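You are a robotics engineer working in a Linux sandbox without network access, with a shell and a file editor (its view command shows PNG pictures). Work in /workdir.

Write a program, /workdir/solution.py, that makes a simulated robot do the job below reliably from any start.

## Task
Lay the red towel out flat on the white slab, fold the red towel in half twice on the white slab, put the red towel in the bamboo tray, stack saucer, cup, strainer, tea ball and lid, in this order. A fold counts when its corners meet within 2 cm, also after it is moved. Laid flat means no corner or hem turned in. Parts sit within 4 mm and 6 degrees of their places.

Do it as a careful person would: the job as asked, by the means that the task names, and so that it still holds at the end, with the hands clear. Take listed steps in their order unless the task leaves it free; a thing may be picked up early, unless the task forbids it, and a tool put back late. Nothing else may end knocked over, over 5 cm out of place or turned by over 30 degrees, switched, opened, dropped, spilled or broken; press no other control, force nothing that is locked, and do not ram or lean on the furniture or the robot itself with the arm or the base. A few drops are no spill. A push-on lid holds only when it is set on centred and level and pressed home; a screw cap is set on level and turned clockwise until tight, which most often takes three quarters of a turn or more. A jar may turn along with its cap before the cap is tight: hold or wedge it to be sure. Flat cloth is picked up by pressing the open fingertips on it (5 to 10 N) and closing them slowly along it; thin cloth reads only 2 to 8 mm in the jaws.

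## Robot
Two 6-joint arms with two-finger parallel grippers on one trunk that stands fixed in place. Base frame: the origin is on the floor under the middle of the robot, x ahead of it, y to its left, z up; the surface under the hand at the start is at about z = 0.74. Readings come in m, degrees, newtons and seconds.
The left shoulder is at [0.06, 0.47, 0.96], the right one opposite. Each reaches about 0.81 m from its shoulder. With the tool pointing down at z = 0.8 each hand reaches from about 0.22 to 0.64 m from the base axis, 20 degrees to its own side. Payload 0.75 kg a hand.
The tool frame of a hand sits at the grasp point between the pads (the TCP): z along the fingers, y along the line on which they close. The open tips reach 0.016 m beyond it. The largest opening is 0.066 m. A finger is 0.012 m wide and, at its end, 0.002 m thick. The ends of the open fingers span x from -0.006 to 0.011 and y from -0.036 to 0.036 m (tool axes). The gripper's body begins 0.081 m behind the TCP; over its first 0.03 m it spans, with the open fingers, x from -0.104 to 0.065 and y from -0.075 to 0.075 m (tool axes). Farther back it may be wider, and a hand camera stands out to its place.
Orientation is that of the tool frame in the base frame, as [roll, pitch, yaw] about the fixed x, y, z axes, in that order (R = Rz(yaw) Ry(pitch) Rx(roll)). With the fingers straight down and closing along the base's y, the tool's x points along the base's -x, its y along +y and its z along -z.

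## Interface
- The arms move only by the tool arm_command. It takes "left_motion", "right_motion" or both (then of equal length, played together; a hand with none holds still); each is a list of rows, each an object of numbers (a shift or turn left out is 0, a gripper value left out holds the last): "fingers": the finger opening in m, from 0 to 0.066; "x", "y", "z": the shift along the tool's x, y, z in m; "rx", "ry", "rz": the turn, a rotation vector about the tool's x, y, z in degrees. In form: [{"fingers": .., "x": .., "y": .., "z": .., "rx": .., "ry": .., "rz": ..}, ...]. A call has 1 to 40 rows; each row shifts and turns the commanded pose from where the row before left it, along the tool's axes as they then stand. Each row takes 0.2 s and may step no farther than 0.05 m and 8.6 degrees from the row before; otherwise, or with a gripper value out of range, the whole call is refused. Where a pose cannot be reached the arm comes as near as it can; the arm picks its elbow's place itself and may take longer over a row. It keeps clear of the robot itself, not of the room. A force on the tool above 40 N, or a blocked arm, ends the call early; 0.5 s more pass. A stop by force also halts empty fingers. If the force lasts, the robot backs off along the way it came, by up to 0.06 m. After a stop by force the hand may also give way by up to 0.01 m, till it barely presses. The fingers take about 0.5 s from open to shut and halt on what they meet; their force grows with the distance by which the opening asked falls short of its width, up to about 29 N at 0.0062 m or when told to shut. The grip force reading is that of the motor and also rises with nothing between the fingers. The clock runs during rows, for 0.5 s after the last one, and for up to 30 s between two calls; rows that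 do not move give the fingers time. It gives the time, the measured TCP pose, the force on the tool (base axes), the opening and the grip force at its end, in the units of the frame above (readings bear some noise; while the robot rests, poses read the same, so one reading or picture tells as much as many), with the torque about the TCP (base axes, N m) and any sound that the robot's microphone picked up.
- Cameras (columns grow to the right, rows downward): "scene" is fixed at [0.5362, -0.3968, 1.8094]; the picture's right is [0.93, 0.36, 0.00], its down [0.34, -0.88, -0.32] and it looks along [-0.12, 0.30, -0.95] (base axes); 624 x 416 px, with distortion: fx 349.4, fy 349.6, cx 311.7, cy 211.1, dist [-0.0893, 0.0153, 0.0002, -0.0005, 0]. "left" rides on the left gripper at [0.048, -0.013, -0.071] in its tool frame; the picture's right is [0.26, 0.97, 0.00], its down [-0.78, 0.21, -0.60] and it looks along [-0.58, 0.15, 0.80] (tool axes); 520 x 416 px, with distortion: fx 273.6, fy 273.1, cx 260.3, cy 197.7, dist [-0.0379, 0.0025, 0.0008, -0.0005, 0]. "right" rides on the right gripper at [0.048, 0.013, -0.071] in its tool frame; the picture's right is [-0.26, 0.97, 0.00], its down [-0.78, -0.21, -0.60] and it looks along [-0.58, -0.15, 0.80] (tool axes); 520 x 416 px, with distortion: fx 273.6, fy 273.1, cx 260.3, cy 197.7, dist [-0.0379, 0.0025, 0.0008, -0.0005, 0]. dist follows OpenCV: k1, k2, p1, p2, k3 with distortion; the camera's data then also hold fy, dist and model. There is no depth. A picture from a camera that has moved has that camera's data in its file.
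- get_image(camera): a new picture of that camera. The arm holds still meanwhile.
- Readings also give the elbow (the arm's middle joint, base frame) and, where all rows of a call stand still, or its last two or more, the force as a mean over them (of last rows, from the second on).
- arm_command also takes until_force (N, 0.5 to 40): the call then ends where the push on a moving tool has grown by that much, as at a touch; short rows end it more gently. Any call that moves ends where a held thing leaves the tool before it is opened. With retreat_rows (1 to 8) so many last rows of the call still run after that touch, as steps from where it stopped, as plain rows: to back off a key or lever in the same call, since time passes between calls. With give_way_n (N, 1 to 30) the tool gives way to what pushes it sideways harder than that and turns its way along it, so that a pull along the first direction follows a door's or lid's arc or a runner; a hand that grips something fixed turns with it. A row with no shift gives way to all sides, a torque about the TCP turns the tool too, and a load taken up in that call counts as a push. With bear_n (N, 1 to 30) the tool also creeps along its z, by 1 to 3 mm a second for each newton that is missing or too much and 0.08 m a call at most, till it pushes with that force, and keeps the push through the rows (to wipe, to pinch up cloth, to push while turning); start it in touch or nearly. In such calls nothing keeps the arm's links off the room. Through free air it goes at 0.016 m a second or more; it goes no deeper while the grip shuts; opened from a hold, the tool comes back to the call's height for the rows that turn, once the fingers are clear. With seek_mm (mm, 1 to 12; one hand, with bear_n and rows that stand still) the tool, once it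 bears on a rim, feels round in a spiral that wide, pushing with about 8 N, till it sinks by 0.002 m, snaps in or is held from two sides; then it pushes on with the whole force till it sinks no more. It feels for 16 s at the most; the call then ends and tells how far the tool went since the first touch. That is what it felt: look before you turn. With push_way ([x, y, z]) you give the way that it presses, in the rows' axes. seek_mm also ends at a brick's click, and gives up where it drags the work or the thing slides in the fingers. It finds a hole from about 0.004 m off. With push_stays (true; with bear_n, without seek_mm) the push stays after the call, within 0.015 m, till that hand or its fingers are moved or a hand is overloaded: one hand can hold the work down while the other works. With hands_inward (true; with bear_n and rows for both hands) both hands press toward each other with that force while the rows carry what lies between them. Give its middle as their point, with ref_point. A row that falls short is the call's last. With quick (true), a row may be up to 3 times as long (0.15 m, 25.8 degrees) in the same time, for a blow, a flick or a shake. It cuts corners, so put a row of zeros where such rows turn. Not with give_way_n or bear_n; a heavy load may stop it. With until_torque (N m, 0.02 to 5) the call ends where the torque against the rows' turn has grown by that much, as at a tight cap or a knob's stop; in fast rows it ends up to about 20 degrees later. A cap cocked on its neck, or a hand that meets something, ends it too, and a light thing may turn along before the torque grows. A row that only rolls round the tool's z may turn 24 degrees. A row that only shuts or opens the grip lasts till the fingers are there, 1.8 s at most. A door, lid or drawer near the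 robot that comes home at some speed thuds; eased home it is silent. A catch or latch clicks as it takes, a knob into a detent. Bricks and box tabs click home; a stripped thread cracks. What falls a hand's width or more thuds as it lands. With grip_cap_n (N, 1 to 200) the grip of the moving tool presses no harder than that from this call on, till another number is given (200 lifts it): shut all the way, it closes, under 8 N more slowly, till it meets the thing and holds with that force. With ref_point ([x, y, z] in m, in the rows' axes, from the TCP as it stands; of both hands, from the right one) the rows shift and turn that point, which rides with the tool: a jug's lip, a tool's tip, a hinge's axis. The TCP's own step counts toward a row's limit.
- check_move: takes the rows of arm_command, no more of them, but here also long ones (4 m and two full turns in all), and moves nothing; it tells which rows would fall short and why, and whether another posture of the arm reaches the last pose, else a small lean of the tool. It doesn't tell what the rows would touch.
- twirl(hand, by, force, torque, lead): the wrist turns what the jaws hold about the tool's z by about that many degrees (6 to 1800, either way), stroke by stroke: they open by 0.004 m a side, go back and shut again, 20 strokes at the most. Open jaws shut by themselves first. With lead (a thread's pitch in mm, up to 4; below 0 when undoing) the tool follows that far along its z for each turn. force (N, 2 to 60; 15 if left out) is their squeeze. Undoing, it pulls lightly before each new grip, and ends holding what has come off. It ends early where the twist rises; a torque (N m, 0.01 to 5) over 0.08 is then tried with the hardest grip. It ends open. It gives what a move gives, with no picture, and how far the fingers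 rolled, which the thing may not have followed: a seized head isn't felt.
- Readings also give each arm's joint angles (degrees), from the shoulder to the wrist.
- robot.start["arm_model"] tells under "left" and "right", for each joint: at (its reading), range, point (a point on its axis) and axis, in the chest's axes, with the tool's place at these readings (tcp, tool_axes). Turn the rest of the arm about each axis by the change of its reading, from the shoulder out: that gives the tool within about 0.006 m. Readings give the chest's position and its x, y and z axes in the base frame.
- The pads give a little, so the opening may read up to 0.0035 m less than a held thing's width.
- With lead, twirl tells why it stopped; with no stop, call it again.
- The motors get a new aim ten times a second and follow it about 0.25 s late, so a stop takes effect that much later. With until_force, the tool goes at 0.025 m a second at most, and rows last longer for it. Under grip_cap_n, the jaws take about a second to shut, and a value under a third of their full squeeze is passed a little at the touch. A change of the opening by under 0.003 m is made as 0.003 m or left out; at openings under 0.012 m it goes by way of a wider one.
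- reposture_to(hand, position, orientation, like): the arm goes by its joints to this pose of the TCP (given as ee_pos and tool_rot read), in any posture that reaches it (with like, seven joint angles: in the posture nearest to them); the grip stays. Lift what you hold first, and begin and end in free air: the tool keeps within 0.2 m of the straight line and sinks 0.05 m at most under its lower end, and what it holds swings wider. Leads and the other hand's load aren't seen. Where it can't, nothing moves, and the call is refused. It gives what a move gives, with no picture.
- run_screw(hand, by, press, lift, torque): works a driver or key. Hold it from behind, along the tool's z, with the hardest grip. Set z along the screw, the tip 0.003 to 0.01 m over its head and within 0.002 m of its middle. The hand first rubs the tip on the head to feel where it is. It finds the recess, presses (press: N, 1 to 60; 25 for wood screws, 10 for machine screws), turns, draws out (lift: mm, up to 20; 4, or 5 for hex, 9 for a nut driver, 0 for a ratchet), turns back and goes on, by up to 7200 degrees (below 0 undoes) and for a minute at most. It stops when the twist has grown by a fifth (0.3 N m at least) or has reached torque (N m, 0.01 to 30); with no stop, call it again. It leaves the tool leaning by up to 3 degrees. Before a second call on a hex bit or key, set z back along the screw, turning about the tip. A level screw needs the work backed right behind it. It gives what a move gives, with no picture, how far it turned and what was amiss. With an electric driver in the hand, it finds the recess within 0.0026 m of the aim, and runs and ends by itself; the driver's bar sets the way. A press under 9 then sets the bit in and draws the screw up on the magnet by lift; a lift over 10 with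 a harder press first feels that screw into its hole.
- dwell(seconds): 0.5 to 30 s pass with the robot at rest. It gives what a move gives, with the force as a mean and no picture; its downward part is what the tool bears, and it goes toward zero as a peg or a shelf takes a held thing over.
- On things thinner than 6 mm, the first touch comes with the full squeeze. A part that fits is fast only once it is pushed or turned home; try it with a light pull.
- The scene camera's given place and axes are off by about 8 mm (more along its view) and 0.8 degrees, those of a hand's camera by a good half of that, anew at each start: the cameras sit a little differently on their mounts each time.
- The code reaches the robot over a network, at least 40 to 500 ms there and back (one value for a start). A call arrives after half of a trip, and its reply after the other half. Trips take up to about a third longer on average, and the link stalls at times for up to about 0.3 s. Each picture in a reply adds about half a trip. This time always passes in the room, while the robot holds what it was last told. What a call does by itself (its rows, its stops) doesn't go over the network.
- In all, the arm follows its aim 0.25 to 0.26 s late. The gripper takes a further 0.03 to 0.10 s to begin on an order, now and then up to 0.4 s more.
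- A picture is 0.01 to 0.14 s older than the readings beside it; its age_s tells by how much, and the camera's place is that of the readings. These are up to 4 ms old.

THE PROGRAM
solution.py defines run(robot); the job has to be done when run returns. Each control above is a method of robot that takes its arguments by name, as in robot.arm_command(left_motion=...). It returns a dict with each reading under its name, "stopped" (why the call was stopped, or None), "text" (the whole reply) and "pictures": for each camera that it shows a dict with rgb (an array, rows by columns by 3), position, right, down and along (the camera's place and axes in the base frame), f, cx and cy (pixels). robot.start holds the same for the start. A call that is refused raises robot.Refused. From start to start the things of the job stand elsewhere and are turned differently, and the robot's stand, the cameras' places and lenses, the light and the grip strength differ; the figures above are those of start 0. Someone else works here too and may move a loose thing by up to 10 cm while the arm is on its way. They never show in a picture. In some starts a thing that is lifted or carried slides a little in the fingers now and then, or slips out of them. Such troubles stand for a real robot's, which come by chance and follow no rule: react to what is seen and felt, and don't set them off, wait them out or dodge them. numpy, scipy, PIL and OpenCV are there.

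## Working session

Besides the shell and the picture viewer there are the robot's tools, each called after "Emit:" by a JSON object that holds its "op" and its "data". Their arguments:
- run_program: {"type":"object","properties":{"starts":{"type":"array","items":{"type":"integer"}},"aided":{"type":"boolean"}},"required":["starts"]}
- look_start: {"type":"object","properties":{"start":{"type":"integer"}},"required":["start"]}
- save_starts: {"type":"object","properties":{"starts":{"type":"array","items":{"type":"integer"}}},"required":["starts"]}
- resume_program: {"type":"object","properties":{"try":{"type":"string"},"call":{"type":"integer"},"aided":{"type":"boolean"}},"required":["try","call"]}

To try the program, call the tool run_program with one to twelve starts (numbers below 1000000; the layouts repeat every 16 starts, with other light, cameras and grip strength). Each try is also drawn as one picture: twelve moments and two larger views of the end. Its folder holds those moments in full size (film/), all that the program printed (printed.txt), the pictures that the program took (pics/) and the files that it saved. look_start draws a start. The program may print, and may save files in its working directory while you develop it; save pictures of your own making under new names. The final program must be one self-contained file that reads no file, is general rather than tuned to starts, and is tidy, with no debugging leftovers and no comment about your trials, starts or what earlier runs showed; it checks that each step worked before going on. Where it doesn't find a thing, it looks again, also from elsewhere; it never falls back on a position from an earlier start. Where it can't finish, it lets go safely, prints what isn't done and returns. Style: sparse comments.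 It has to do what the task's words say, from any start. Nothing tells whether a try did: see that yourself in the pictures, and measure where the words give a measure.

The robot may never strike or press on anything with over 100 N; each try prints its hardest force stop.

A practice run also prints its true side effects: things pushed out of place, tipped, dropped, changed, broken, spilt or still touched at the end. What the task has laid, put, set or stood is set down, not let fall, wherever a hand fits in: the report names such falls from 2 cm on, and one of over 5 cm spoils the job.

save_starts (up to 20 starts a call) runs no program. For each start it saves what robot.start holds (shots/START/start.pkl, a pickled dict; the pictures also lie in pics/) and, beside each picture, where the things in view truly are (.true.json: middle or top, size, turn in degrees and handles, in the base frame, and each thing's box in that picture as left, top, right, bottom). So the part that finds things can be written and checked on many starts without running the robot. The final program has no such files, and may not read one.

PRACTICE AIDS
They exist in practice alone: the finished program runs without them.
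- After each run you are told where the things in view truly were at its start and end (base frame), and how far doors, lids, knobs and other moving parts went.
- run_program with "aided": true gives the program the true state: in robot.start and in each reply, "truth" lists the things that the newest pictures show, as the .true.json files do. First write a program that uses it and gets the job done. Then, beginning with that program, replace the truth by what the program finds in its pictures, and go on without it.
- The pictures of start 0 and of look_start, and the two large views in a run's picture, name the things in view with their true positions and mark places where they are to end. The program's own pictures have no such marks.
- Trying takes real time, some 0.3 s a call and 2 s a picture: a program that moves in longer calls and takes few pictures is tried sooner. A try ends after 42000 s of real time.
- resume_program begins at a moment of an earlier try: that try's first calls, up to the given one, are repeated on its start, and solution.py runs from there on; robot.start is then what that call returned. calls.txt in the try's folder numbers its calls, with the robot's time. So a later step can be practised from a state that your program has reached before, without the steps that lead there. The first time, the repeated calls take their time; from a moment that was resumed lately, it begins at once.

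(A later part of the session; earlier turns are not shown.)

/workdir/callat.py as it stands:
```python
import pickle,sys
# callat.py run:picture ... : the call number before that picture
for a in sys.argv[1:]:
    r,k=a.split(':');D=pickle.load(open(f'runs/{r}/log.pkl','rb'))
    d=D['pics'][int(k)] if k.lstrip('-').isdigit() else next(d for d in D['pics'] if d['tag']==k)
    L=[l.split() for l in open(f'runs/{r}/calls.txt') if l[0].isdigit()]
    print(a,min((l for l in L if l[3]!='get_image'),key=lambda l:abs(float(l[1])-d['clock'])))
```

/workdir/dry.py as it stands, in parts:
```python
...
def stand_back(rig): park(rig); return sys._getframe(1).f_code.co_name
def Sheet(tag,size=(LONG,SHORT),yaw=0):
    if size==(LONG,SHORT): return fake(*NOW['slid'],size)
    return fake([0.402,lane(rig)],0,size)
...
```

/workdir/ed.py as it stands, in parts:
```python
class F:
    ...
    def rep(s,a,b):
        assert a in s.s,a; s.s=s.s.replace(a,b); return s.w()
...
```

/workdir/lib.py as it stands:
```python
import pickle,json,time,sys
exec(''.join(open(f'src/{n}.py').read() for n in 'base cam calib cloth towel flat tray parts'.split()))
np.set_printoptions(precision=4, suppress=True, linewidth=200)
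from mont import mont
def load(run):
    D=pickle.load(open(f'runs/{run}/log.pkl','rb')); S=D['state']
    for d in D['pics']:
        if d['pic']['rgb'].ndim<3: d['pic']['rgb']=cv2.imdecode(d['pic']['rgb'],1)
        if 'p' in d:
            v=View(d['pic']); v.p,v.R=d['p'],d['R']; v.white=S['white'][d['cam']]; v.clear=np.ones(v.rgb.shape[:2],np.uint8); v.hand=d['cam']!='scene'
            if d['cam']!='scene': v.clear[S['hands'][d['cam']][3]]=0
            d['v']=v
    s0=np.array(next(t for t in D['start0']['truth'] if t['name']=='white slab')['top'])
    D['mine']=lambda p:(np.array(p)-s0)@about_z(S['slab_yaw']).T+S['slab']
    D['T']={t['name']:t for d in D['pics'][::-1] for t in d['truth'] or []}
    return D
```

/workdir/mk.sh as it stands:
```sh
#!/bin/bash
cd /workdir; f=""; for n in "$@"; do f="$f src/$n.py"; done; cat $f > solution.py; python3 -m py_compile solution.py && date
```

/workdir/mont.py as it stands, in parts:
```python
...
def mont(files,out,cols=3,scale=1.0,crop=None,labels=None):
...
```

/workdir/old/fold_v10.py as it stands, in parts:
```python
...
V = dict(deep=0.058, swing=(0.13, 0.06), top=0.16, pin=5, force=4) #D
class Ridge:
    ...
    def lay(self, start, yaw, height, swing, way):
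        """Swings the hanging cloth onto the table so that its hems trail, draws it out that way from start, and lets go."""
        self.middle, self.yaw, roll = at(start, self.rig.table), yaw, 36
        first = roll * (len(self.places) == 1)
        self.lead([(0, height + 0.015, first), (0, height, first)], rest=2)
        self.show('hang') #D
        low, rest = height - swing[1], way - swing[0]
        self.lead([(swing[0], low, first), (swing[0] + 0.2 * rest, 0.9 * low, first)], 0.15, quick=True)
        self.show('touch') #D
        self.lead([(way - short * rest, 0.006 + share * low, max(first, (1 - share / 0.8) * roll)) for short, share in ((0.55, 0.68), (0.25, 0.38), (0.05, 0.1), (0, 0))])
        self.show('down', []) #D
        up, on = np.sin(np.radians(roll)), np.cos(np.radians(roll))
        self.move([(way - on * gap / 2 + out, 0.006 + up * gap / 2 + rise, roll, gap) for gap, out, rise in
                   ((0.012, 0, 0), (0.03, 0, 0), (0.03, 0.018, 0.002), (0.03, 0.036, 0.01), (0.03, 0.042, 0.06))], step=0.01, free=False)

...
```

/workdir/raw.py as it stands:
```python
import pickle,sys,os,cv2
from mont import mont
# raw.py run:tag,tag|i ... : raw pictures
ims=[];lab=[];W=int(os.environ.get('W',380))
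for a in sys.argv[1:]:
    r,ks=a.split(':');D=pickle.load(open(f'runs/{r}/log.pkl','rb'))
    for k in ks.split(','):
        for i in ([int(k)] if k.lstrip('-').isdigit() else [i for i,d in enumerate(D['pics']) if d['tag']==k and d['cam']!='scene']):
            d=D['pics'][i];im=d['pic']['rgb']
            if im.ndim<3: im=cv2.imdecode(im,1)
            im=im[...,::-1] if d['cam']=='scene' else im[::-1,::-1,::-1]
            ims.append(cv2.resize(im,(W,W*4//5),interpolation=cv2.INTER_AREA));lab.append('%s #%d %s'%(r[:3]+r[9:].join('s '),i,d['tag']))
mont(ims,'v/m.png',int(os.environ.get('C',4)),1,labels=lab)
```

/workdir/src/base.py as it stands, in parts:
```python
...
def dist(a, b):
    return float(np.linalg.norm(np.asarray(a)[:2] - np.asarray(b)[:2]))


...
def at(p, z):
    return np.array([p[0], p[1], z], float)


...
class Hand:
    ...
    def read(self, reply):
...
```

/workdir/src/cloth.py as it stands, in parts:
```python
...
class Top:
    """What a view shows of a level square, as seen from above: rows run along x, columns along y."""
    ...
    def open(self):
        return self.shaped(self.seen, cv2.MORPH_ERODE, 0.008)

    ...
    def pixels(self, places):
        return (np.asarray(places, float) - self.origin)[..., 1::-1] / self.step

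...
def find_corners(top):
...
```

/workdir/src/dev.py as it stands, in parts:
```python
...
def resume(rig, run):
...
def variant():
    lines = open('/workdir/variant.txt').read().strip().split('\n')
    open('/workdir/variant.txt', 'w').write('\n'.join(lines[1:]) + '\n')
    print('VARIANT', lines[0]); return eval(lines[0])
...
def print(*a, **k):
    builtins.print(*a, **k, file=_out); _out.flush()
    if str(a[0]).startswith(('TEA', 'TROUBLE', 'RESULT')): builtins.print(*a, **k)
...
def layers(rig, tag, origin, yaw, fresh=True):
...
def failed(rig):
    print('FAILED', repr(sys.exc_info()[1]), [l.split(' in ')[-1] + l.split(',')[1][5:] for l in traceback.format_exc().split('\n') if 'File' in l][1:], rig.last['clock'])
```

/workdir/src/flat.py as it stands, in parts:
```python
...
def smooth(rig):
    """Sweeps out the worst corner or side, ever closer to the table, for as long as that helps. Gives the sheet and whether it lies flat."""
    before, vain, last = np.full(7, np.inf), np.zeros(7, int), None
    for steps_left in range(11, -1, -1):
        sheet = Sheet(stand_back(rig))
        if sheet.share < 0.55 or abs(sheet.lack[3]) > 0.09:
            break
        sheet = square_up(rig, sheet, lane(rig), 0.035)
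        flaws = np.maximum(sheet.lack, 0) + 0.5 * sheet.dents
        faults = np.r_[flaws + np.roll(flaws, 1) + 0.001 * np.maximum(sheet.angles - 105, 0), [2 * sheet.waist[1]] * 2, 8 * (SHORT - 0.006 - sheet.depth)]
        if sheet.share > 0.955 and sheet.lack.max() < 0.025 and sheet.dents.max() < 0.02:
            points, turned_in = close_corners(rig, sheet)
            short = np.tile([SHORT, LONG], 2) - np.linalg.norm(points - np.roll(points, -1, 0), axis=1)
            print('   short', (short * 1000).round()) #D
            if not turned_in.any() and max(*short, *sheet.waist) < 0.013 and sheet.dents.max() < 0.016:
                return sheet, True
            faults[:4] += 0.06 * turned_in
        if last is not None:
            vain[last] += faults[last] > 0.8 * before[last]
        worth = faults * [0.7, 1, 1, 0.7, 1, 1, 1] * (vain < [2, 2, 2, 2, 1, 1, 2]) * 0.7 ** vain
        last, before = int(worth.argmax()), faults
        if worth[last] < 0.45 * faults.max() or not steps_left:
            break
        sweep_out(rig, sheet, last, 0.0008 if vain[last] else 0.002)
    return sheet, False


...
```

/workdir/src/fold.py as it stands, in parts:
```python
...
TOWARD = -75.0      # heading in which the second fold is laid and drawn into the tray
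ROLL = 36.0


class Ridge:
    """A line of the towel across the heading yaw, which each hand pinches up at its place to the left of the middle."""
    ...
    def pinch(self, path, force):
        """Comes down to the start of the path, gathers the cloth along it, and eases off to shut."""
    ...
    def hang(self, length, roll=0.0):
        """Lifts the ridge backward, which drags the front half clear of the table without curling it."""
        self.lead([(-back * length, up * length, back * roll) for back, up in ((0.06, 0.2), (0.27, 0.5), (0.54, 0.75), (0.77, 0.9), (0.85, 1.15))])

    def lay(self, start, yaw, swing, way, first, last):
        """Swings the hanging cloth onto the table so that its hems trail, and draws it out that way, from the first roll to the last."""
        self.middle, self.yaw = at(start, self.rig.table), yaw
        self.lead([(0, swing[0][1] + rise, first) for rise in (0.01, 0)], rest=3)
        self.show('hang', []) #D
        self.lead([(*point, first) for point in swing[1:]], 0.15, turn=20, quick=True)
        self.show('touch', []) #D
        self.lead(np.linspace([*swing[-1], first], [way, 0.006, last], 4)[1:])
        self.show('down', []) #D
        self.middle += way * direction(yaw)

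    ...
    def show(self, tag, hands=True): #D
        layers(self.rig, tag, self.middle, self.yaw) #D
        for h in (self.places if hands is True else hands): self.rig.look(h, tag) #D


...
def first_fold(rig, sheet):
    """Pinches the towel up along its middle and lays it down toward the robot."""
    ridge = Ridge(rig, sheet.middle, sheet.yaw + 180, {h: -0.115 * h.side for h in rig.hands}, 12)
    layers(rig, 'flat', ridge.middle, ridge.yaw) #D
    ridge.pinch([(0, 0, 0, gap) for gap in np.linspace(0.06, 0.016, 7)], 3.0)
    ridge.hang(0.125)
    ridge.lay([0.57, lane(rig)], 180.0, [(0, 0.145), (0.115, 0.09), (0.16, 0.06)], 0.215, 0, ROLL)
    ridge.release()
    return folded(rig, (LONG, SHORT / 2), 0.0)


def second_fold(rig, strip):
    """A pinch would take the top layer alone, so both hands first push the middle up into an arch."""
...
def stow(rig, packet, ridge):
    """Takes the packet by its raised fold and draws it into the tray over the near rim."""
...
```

```bash
cd /workdir && cat > zs.py <<'E'
exec(open('lib.py').read())
# zs.py run:i,j : raw scene crops about the towel, enlarged
import os
ims=[];lab=[];W=int(os.environ.get('W',400));S=int(os.environ.get('S',100))
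for a in sys.argv[1:]:
    r,ks=a.split(':');D=load(r)
    for k in ks.split(','):
        for i in ([int(k)] if k.lstrip('-').isdigit() else [i for i,d in enumerate(D['pics']) if d['tag']==k and d['cam']=='scene']):
            d=D['pics'][i];t=next(t for t in d['truth'] if t['name']=='red towel')
            c=d['v'].pixels(D['mine'](t['centre'])); k=W/2/S
            M=np.array([[0,-k,W/2+k*c[1]],[-k,0,W/2+k*c[0]]])*1.0
            M=np.array([[0,k,W/2-k*c[1]],[-k,0,W/2+k*c[0]]])
            im=np.ascontiguousarray(cv2.warpAffine(d['pic']['rgb'],M,(W,W),flags=cv2.INTER_CUBIC)[...,::-1])
            for p in d['v'].pixels(D['mine'](t['own_corners'])): cv2.circle(im,tuple(int(v) for v in M@[*p,1]),3,(0,255,0),1)
            ims.append(im);lab.append('%s #%d %s %.2f'%(r[:3]+r[9:].join('s '),i,d['tag'][:8],t['lies_open']))
mont(ims,'v/m.png',int(os.environ.get('C',3)),1,labels=lab)
E
W=320 C=6 python3 zs.py 133_start4:91,93,94 133_start5:26,28,29,68,71,72 133_start8:25,27,28,86,88,89 133_start9:79,81,82 133_start11:88,90,91 133_start4:25,27,28
```

```text
(no output)
```

View /workdir/v/m.png

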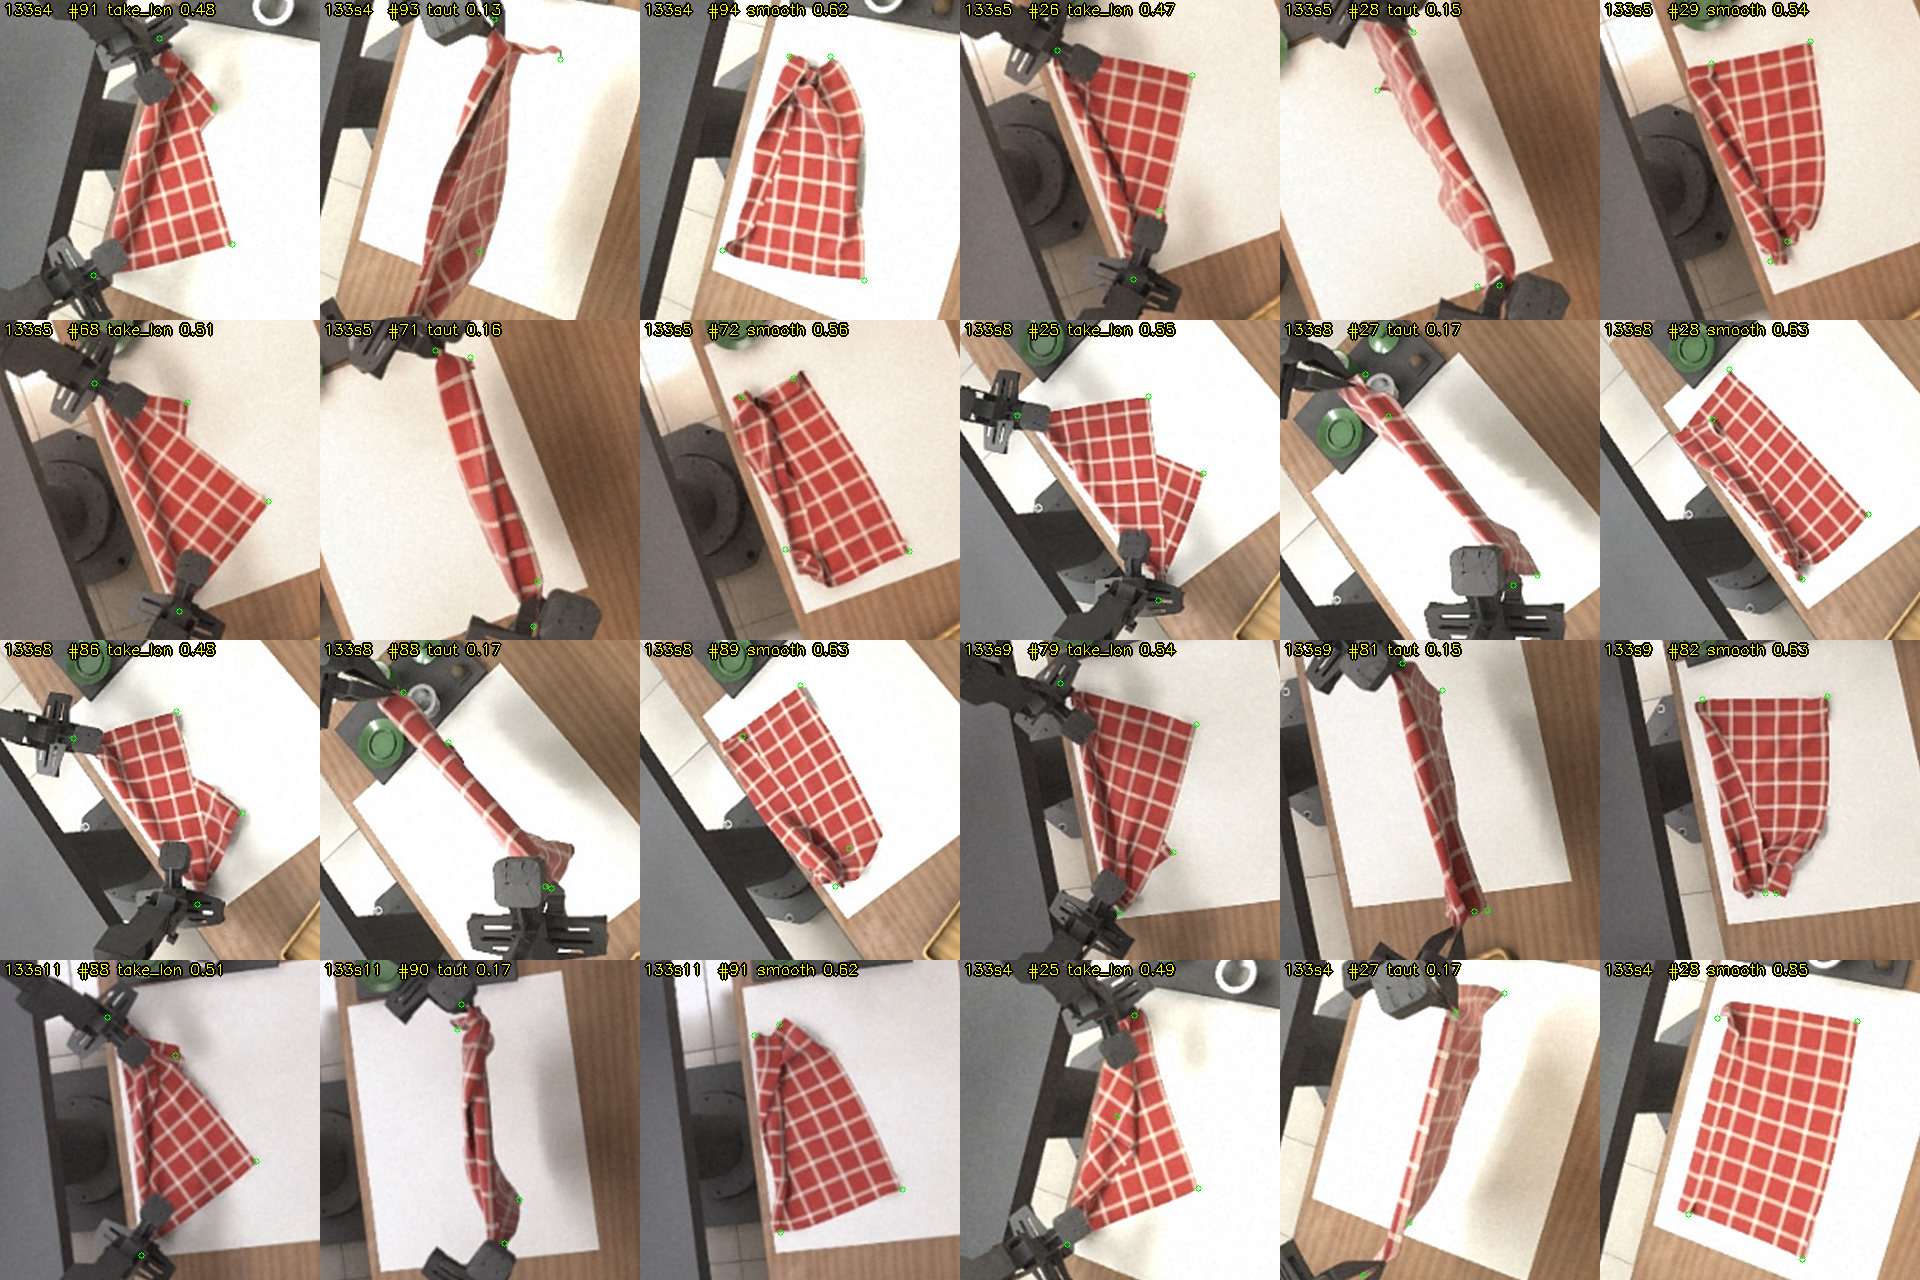

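```bash
cd /workdir && cat ed.py && cp src/fold.py old/fold_v10.py && python3 callat.py 133_start4:flat 133_start2:flat 133_start3:flat 133_start0:flat 133_start7:flat 133_start10:flat && python3 - <<'E'
from ed import F
F('flat').rep("if sheet.share < 0.55 or","if sheet.share < 0.7 or")
F('fold').rep("""    ridge = Ridge(rig, sheet.middle, sheet.yaw + 180, {h: -0.115 * h.side for h in rig.hands}, 12)
    layers(rig, 'flat', ridge.middle, ridge.yaw) #D
    ridge.pinch([(0, 0, 0, gap) for gap in np.linspace(0.06, 0.016, 7)], 3.0)
    ridge.hang(0.125)
""","""    ridge = Ridge(rig, sheet.middle, sheet.yaw + 180, {h: -V['at'] * h.side for h in rig.hands})
    layers(rig, 'flat', ridge.middle, ridge.yaw) #D
    ridge.pinch([(0, 0, 0, gap) for gap in np.linspace(V['gap'], 0.016, 7)], V['force'])
    ridge.show('pinched', []) #D
    ridge.places = {h: -(V['at'] + V['taut']) * h.side for h in rig.hands}
    ridge.hang(0.125)
""")
F('fold').rep("ROLL = 36.0\n","ROLL = 36.0\nV = dict(at=0.168, gap=0.06, force=3.0, taut=0.006) #D\n")
F('fold').rep("self.show('hang', []) #D","self.show('hang') #D")
E
cat > src/e59.py <<'E'

def job(rig):
    resume(rig, '133')
    V.update(variant())
    try:
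        strip = first_fold(rig, Sheet(stand_back(rig)))
        if V.get('all'): stow(rig, *second_fold(rig, strip))
    except Slip:
        failed(rig)
E
printf "{}\n{}\n{}\n" > variant.txt; ./mk.sh base cam calib cloth dev towel flat tray fold main e59; python3 dry.py
```

```text
class F:
    def __init__(s,n): s.n=n if '.' in n else f'/workdir/src/{n}.py'; s.s=open(s.n).read()
    def cut(s,a,b,new=''):
        i=s.s.index(a); j=s.s.index(b,i) if b else len(s.s); s.s=s.s[:i]+new+s.s[j:]; return s.w()
    def rep(s,a,b):
        assert a in s.s,a; s.s=s.s.replace(a,b); return s.w()
    def w(s): open(s.n,'w').write(s.s); return s
133_start4:flat ['112', '210.3', 's', 'arm_command']
133_start2:flat ['129', '235.6', 's', 'arm_command']
133_start3:flat ['114', '208.3', 's', 'arm_command']
133_start0:flat ['121', '227.2', 's', 'arm_command']
133_start7:flat ['164', '323.3', 's', 'arm_command']
133_start10:flat ['178', '339.6', 's', 'arm_command']
== 0.448 -0.02 0.24
== 0.448 0.03 0.145
== 0.448 0.08 0.2
== 0.498 -0.07 0.23
== 0.498 0.08 0.24
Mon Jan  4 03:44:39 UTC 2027
```

Emit:
{"op": "resume_program", "data": {"try": "133_start4", "call": 112, "aided": true}}

```text
start 4: the program ran to its end; ended at 248 s after 28 calls; force stops 0; side effects: towel tray was pushed out of place; picture: runs/134_start4/film.png
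truly, at the start (base frame, m): red towel middle [0.569, 0.129, 0.764], its own corners [[0.626, 0.22, 0.741], [0.52, 0.125, 0.741], [0.514, 0.022, 0.741], [0.688, 0.154, 0.741]], 22% lying open; white slab top [0.448, 0.03, 0.74], turned -90.0 degrees; towel tray top [0.437, -0.258, 0.746], turned -76.0 degrees; green saucer middle [0.302, 0.361, 0.757], turned 94.0 degrees; green tea cup middle [0.408, 0.405, 0.783], turned -88.0 degrees; tea strainer middle [0.439, 0.311, 0.771], turned -88.0 degrees; pressed tea ball middle [0.526, 0.315, 0.762], turned -89.0 degrees; green cup lid middle [0.678, 0.369, 0.756], turned -109.0 degrees; tea board middle [0.412, 0.358, 0.747], turned -88.0 degrees; bamboo tray middle [0.437, -0.258, 0.751], turned -76.0 degrees
truly, at the end (base frame, m): red towel middle [0.413, 0.005, 0.742], its own corners [[0.478, -0.186, 0.747], [0.458, 0.204, 0.748], [0.491, 0.191, 0.752], [0.477, -0.193, 0.741]], 52% lying open; white slab top [0.448, 0.03, 0.74], turned -90.0 degrees; towel tray top [0.456, -0.511, 0.746], turned -163.0 degrees; green saucer middle [0.302, 0.361, 0.757], turned 94.0 degrees; green tea cup middle [0.408, 0.405, 0.783], turned -88.0 degrees; tea strainer middle [0.439, 0.311, 0.771], turned -88.0 degrees; pressed tea ball middle [0.526, 0.315, 0.762], turned -89.0 degrees; green cup lid middle [0.678, 0.369, 0.756], turned -109.0 degrees; bamboo tray middle [0.456, -0.511, 0.751], turned -163.0 degrees; tea board middle [0.412, 0.358, 0.747], turned -88.0 degrees
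```

Emit:
{"op": "resume_program", "data": {"try": "133_start2", "call": 129, "aided": true}}

```text
start 2: the program ran to its end; ended at 271 s after 28 calls; force stops 0; side effects: towel tray was pushed out of place; picture: runs/135_start2/film.png
truly, at the start (base frame, m): red towel middle [0.595, 0.174, 0.762], its own corners [[0.614, 0.284, 0.742], [0.545, 0.157, 0.741], [0.584, 0.044, 0.741], [0.68, 0.236, 0.741]], 23% lying open; white slab top [0.448, 0.03, 0.74], turned -90.0 degrees; towel tray top [0.466, -0.365, 0.746], turned -78.0 degrees; green saucer middle [0.314, 0.348, 0.757], turned -168.0 degrees; green tea cup middle [0.676, 0.348, 0.773], turned 108.0 degrees; tea strainer middle [0.435, 0.305, 0.771], turned 163.0 degrees; pressed tea ball middle [0.535, 0.327, 0.762], turned -91.0 degrees; green cup lid middle [0.483, 0.446, 0.766], turned 3.0 degrees; tea board middle [0.423, 0.375, 0.747], turned -90.0 degrees; bamboo tray middle [0.466, -0.365, 0.751], turned -78.0 degrees
truly, at the end (base frame, m): red towel middle [0.415, 0.004, 0.742], its own corners [[0.484, -0.191, 0.749], [0.474, 0.196, 0.749], [0.472, 0.201, 0.748], [0.48, -0.189, 0.747]], 51% lying open; white slab top [0.448, 0.03, 0.74], turned -90.0 degrees; towel tray top [0.459, -0.512, 0.746], turned -163.0 degrees; green saucer middle [0.314, 0.348, 0.757], turned -168.0 degrees; green tea cup middle [0.676, 0.348, 0.773], turned 108.0 degrees; tea strainer middle [0.435, 0.305, 0.771], turned 163.0 degrees; pressed tea ball middle [0.535, 0.327, 0.762], turned -91.0 degrees; green cup lid middle [0.483, 0.446, 0.766], turned 3.0 degrees; bamboo tray middle [0.459, -0.512, 0.751], turned -163.0 degrees; tea board middle [0.423, 0.375, 0.747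], turned -90.0 degrees
```

```bash
cd /workdir; ls runs | tail -3; cat runs/134*/mine.txt runs/135*/mine.txt | cut -c1-220
```

```text
133_start9
134_start4
135_start2
VARIANT {}
  [job #0 t=214] [[541, -169, 5], [516, 222, 3], [247, 209, 1], [265, -175, 1]] open 0.99 top 0.751
   sheet 1.015 yaw 3 [102.  99.  98.  91.] [6. 7. 2. 0.] [8. 8. 4. 8.] [ 1. -3.] 271
flat t=214 pairs 392 384 cross 276 269 all 479 [[-134, 200, 5], [-128, -192, 3], [141, -192, 1], [142, 192, 1]] hands [106, -480, 287] [155, 515, 287] 0.0661 0.0654
   down left [-0.9 -0.1  1.1] tilt 0
   down right [2.8 2.9 5.5] tilt 1
   shut left [ 3.3 -0.1  2.2] 0.0019
   shut right [4.3 3.1 3.3] 0.0023
pinched t=229 pairs 391 389 cross 235 233 all 462 [[-121, 195, 4], [-103, -195, 3], [130, -193, 1], [115, 197, 1]] hands [-3, -168, 2] [-4, 165, 3] 0.0019 0.0023
hang t=236 pairs 386 384 cross 13 44 all 393 [[-6, 193, 25], [-23, -192, 48], [-4, -185, 9], [5, 199, 26]] hands [0, -172, 149] [1, 171, 145] 0.0019 0.0023
touch t=238 pairs 391 386 cross 10 33 all 399 [[76, 194, 7], [86, -197, 8], [56, -183, 12], [78, 202, 1]] hands [162, -174, 54] [159, 172, 60] 0.0019 0.0023
down t=240 pairs 390 385 cross 9 35 all 398 [[94, 194, 6], [110, -196, 9], [78, -182, 13], [95, 202, 1]] hands [212, -173, 9] [212, 174, 9] 0.0019 0.0023
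  [folded #12 t=247] [[477, -186, 7], [457, 204, 8], [490, 191, 12], [476, -193, 1]] open 0.52 top 0.756
   sheet 1.066 yaw -1 [123.  93. 105. 111.] [-10.   0.   3.   8.] [12.  7.  5.  7.] [-3. -8.] 137
FOLD t=247 pairs 391 384 cross 9 36 all 398 [[67, -190, 7], [41, 200, 8], [75, 187, 12], [67, -197, 1]]
VARIANT {}
  [job #0 t=239] [[556, -211, 5], [537, 175, 5], [269, 171, 1], [285, -218, 1]] open 0.99 top 0.749
   sheet 1.032 yaw 2 [104.  94. 110.  92.] [4. 1. 2. 6.] [13.  6.  6.  5.] [-2. -8.] 274
flat t=239 pairs 387 389 cross 271 268 all 478 [[-135, 197, 5], [-130, -189, 5], [138, -194, 1], [136, 195, 1]] hands [132, -524, 287] [162, 475, 290] 0.0661 0.0661
   down left [ 1.8 -0.9  4.1] tilt 1
   down right [0.2 1.6 3.6] tilt 1
   shut left [ 0.3 -0.9  1.4] 0.0023
   shut right [-0.2  4.1  2.5] 0.002
pinched t=254 pairs 389 389 cross 233 231 all 456 [[-115, 198, 4], [-115, -192, 5], [116, -195, 1], [118, 194, 1]] hands [0, -167, 1] [0, 164, 2] 0.0023 0.002
hang t=261 pairs 381 380 cross 20 10 all 382 [[-26, 192, 29], [-17, -189, 35], [-8, -190, 31], [-6, 190, 29]] hands [1, -169, 150] [0, 170, 147] 0.0023 0.0023
touch t=262 pairs 389 389 cross 13 5 all 392 [[72, 199, 7], [74, -190, 9], [76, -193, 6], [85, 196, 6]] hands [162, -172, 56] [163, 171, 59] 0.0023 0.0023
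down t=264 pairs 386 390 cross 5 6 all 392 [[91, 198, 9], [95, -188, 9], [97, -194, 8], [95, 196, 7]] hands [212, -172, 11] [211, 172, 9] 0.0023 0.0023
  [folded #12 t=271] [[481, -192, 9], [472, 195, 9], [470, 200, 8], [477, -190, 7]] open 0.51 top 0.751
   sheet 1.080 yaw 1 [107. 100. 104.  95.] [ 2. -5. -2.  0.] [6. 4. 3. 6.] [-6. -8.] 142
FOLD t=271 pairs 387 390 cross 5 5 all 392 [[67, -197, 9], [65, 190, 9], [63, 195, 8], [63, -195, 7]]
```

```bash
cd /workdir && W=320 C=6 python3 raw.py "134_start4:half shut,shut,hang" "135_start2:half shut,shut,hang"; cp v/m.png v/a.png; W=320 C=6 python3 zs.py 134_start4:flat,pinched,hang,touch,down,folded 135_start2:flat,pinched,hang,touch,down,folded; python3 -c "
import cv2,numpy as np
cv2.imwrite('v/m.png',np.vstack([cv2.imread('v/a.png'),cv2.imread('v/m.png')]))"
```

```text
(no output)
```

View /workdir/v/m.png

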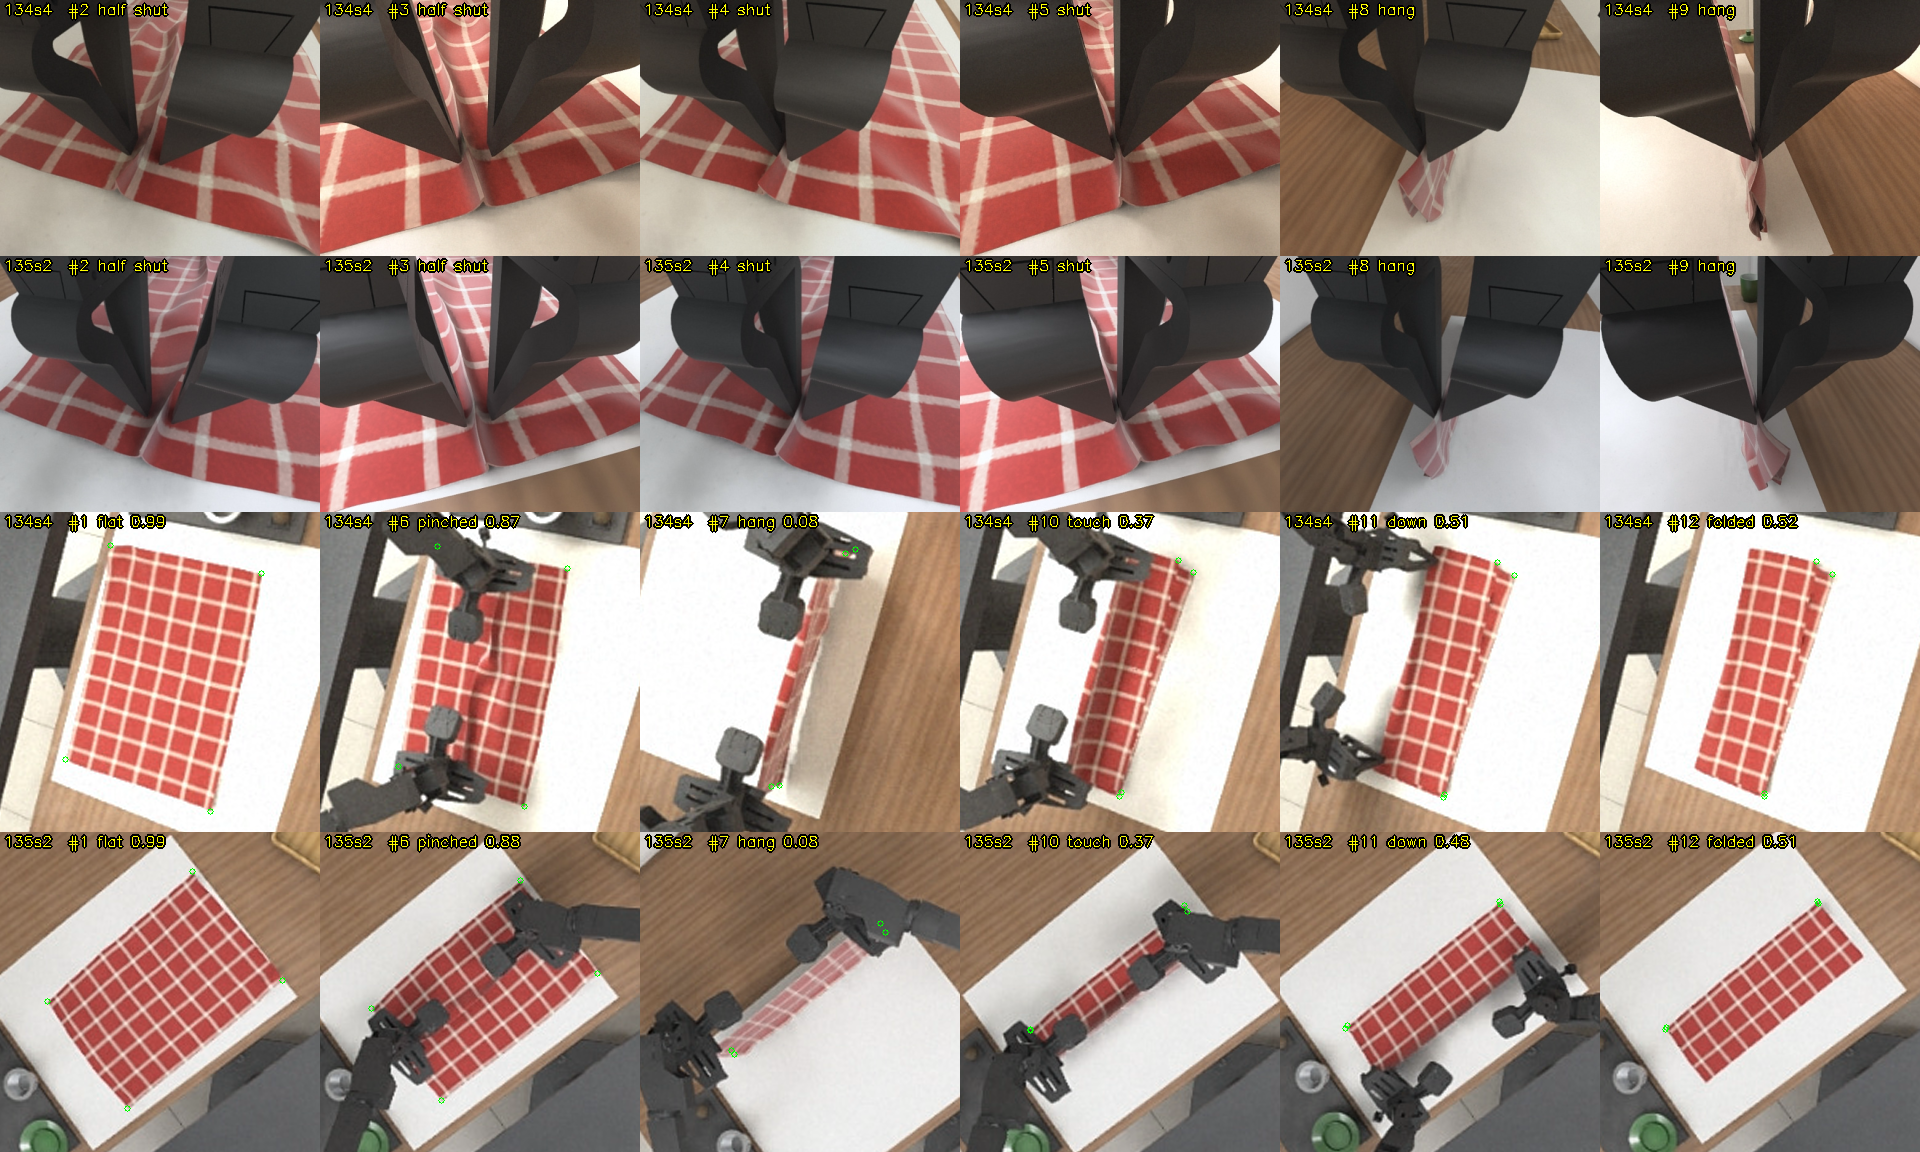

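```bash
cd /workdir
for d in runs/12[6-9]_start* runs/13[0-2]_start* runs/133_start2 runs/133_start7; do echo == $d; grep -h -E "^(VARIANT|pins|arched|pinched|hang|FOLD)" $d/mine.txt | cut -c1-200; done
```

```text
== runs/126_start1
VARIANT dict(d=0.05,span=(0.115,0.062),pinch=[(0.067,0.056,1)])
pins [array([ 1.9, -3.1,  6.8]), array([1.6, 2.5, 6.2])]
pins [array([ 8. , -0.3,  6.8]), array([4.6, 1.5, 5.6])]
arched t=283 pairs 337 345 cross 5 4 all 345 [[-169, 4, 2], [168, 1, 2], [172, 0, 1], [-173, 1, 1]] hands [-31, -77, 7] [29, -80, 6] 0.0659 0.0659
arched t=287 pairs 337 344 cross 4 4 all 344 [[-169, 4, 2], [168, 1, 2], [172, 0, 1], [-172, 1, 1]] hands [-124, -216, 105] [40, -87, 82] 0.0659 0.0659
pinched t=300 pairs 296 303 cross 4 4 all 303 [[-152, 69, 2], [144, 69, 2], [148, 68, 1], [-155, 67, 1]] hands [-325, -158, 149] [-4, 4, 7] 0.0659 0.0029
hang t=309 pairs 30 7 cross 18 9 all 30 [[18, 76, 71], [28, 51, 59], [24, 57, 62], [18, 60, 62]] hands [-82, -114, 115] [-1, 0, 207] 0.0659 0.0029
FOLD2 t=323 pairs 17 2 cross 4 18 all 19 [[149, 71, 5], [165, 70, 1], [147, 68, 2], [146, 68, 4]]
== runs/127_start1
VARIANT dict()
FOLD t=271 pairs 386 392 cross 4 4 all 392 [[73, 193, 2], [69, -193, 2], [67, -196, 1], [70, 196, 1]]
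arched t=283 pairs 348 356 cross 5 5 all 356 [[-179, 62, 2], [169, 69, 2], [173, 67, 1], [-183, 60, 1]] hands [-41, -16, 81] [43, -20, 82] 0.0659 0.0659
pinched t=298 pairs 323 334 cross 4 8 all 334 [[-172, 62, 2], [151, 65, 3], [159, 63, 1], [-175, 59, 1]] hands [-528, -158, 288] [-1, 3, 5] 0.0659 0.0086
hang t=306 pairs 26 69 cross 48 18 all 69 [[-1, 58, 2], [6, 34, 8], [22, 30, 1], [-46, 41, 1]] hands [-457, -72, 288] [1, 2, 172] 0.0659 0.0084
FOLD t=316 pairs 55 83 cross 48 18 all 83 [[75, 89, 1], [35, 51, 2], [26, 36, 1], [37, 118, 1]]
== runs/128_start1
VARIANT dict()
FOLD t=271 pairs 386 392 cross 4 4 all 392 [[73, 193, 2], [69, -193, 2], [67, -196, 1], [70, 196, 1]]
pins [array([7.7, 7. , 6.3]), array([ 5.3, -5. ,  5.5])]
arched t=289 pairs 334 341 cross 4 4 all 341 [[-168, 72, 2], [167, 68, 2], [171, 67, 1], [-171, 70, 1]]
pinched t=302 pairs 298 309 cross 10 3 all 309 [[-152, 69, 2], [147, 62, 3], [149, 62, 1], [-160, 66, 1]] hands [-530, -155, 291] [-4, 2, 8] 0.0659 0.0029
hang t=310 pairs 23 16 cross 20 6 all 23 [[-3, 66, 20], [14, 54, 10], [13, 60, 12], [1, 61, 1]] hands [-457, -70, 291] [-1, 1, 163] 0.0659 0.0029
FOLD t=321 pairs 12 13 cross 16 8 all 21 [[71, 92, 7], [64, 85, 1], [65, 93, 3], [67, 106, 1]]
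pinched t=337 pairs 12 11 cross 21 8 all 21 [[-201, 88, 5], [-201, 77, 1], [-209, 78, 3], [-220, 79, 2]] hands [-745, -44, 289] [-46, 7, 3] 0.0659 0.0097
hang t=349 pairs 43 13 cross 91 114 all 127 [[-200, 36, 1], [-170, 66, 2], [-226, -17, -54], [-231, -28, -57]] hands [-130, 372, 140] [-173, 6, 181] 0.0659 0.0023
FOLD t=370 pairs 52 18 cross 104 142 all 152 [[-49, 61, 24], [-19, 101, 10], [-126, 9, 1], [-125, -7, 9]]
== runs/129_start1
VARIANT dict(tray=1,lax=1)
FOLD t=293 pairs 386 392 cross 4 4 all 392 [[73, 193, 2], [69, -193, 2], [67, -196, 1], [70, 196, 1]]
pins [array([8.3, 8.5, 6.8]), array([ 7.5, -7.8,  5.7])]
arched t=311 pairs 338 345 cross 5 3 all 345 [[-170, 69, 2], [168, 66, 2], [171, 65, 1], [-174, 66, 1]]
pinched t=322 pairs 295 303 cross 5 5 all 303 [[-149, 68, 2], [146, 65, 2], [150, 63, 1], [-153, 65, 1]] hands [-524, -165, 292] [-2, 3, 3] 0.0659 0.0032
hang t=331 pairs 22 13 cross 13 7 all 22 [[-9, 66, 22], [13, 63, 20], [5, 63, 19], [-5, 56, 15]] hands [-454, 87, 292] [1, 1, 167] 0.0659 0.0032
FOLD t=342 pairs 24 6 cross 2 22 all 25 [[66, 101, 13], [71, 81, 1], [61, 98, 10], [65, 102, 12]]
FOLD t=370 pairs 5 4 cross 1 3 all 5 [[-101, 70, 11], [-99, 69, 7], [-102, 68, 8], [-102, 71, 10]]
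== runs/130_start1
VARIANT dict(look=1,start=(0,160),rows=[(130,100),(153,90)])
hang t=340 pairs 23 14 cross 9 7 all 23 [[-8, 60, 5], [15, 56, 3], [9, 56, 1], [-5, 52, 1]] hands [-117, 225, 59] [0, -2, 151] 0.0659 0.0032
== runs/131_start1
VARIANT dict(start=(80,180),rows=[(0,180),(100,130),(140,80)])
hang t=334 pairs 23 12 cross 14 8 all 23 [[61, 63, 23], [84, 60, 21], [77, 60, 19], [68, 53, 16]] hands [-454, 87, 292] [78, -1, 169] 0.0659 0.0032
== runs/132_start1
VARIANT dict(start=(0,185),rows=[(125,125),(190,70)])
hang t=333 pairs 23 13 cross 13 7 all 23 [[-11, 60, 32], [12, 57, 30], [5, 58, 28], [-5, 50, 25]] hands [-454, 87, 292] [0, -3, 177] 0.0659 0.0032
== runs/133_start2
hang t=251 pairs 287 356 cross 17 62 all 356 [[-18, 162, 12], [-20, -125, 24], [0, -184, 22], [-5, 172, 17]] hands [0, -112, 151] [1, 113, 144] 0.0023 0.002
FOLD t=262 pairs 309 382 cross 12 66 all 382 [[78, -183, 10], [78, 126, 7], [67, 191, 12], [69, -191, 12]]
hang t=541 pairs 337 330 cross 13 10 all 339 [[-27, 162, 19], [7, -173, 20], [9, -163, 20], [-21, 165, 30]] hands [-1, -113, 150] [-1, 113, 145] 0.002 0.0023
FOLD t=551 pairs 386 373 cross 18 15 all 386 [[68, -189, 16], [64, 197, 15], [65, 190, 2], [52, -184, 10]]
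pins [array([4.7, 4. , 4.6]), array([ 6.6, -4.2,  4.9])]
arched t=568 pairs 333 321 cross 18 14 all 333 [[163, 65, 15], [-170, 60, 16], [-164, 62, 3], [157, 49, 9]]
pinched t=580 pairs 320 310 cross 19 12 all 320 [[169, 66, 15], [-151, 61, 15], [-147, 62, 4], [163, 49, 10]] hands [-484, -154, 291] [-2, 1, 7] 0.0661 0.0035
hang t=589 pairs 56 39 cross 16 14 all 56 [[12, 55, 1], [-28, 54, 39], [-14, 54, 37], [7, 41, 7]] hands [-415, 70, 291] [-1, -1, 187] 0.0661 0.0035
FOLD t=599 pairs 33 31 cross 5 6 all 33 [[72, 99, 1], [64, 73, 20], [61, 71, 15], [67, 99, 2]]
== runs/133_start7
hang t=345 pairs 358 367 cross 25 23 all 378 [[-2, -191, 27], [5, 166, 6], [17, 186, 8], [20, -180, 31]] hands [-1, -115, 152] [2, 115, 138] 0.0021 0.0021
FOLD t=357 pairs 380 387 cross 6 13 all 391 [[68, 195, 6], [73, -185, 2], [67, -196, 1], [69, 191, 1]]
pins [array([8.5, 6.6, 4.9]), array([ 6.9, -5.4,  4.2])]
arched t=375 pairs 328 335 cross 6 13 all 339 [[-169, 65, 5], [159, 72, 2], [170, 66, 1], [-165, 66, 1]]
pinched t=391 pairs 313 318 cross 6 10 all 322 [[-169, 64, 5], [144, 68, 2], [153, 64, 1], [-165, 65, 1]] hands [-482, -165, 288] [-2, 2, 9] 0.0654 0.0099
hang t=399 pairs 25 23 cross 30 15 all 30 [[-15, 62, 35], [6, 49, 33], [-8, 54, 33], [-13, 39, 16]] hands [-414, 67, 288] [0, 1, 187] 0.0654 0.0093
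FOLD t=411 pairs 28 23 cross 37 18 all 37 [[74, 86, 2], [62, 61, 2], [57, 78, 3], [37, 88, 1]]
hang t=806 pairs 349 360 cross 63 96 all 393 [[-2, 197, 49], [49, -148, 29], [-33, -195, 52], [-50, 164, 25]] hands [-1, -114, 148] [0, 116, 143] 0.0021 0.0021
FOLD t=817 pairs 353 378 cross 47 46 all 396 [[32, -197, 14], [35, 156, 1], [51, 199, 1], [75, -178, 11]]
```

```bash
cd /workdir && cat > ears.py <<'E'
exec(open('lib.py').read())
import glob,os
# ears.py NNN : close views of the corners that are not plainly flat
ims=[];lab=[]
for f in sorted(glob.glob(f'runs/{sys.argv[1]}_start*')):
    r=f.split('/')[1];D=load(r);seen=[]
    for i,d in enumerate(D['pics']):
        if d['tag']!='close_corners': continue
        t=next(t for t in d['truth'] if t['name']=='red towel'); C=D['mine'](t['own_corners']); z=D['state']['table']
        c=min(C,key=lambda c:dist(c,d['p']+d['R']@[0,0.1,0.18]))
        top=Top(d['v'],at(c,z+0.001),0.15,0.001)
        k=next((k for k in find_corners(top) if dist(k.point,c)<0.045),None)
        if k and k.ear<float(os.environ.get('E',0.0065)) and k.flaws[0]<1.3: continue
        key=(int(np.argmin([dist(c,a) for a in C])),d['clock'])
        if any(a==key[0] and key[1]-b<100 for a,b in seen): continue
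        seen.append(key)
        top=Top(d['v'],at(c,z+0.001),0.06,0.0005)
        im=np.ascontiguousarray(np.clip(top.rgb*225,0,255).astype(np.uint8)[...,::-1])
        u=d['p']+(c-d['p'])*(d['p'][2]-z)/(d['p'][2]-c[2]); cv2.circle(im,tuple(int(v) for v in top.pixels(u)),3,(0,255,0),1)
        ims.append(im[::-1,::-1]);lab.append('s%s#%d z%.0f e%s %.2f'%(r[9:],i,(c[2]-z)*1000,k and '%.0f/%.1f'%(k.ear*1000,k.flaws[0]),t['lies_open']))
mont(ims[:40],'v/m.png',8,1,labels=lab);print(len(ims))
E
python3 ears.py 133
```

```text
19
```

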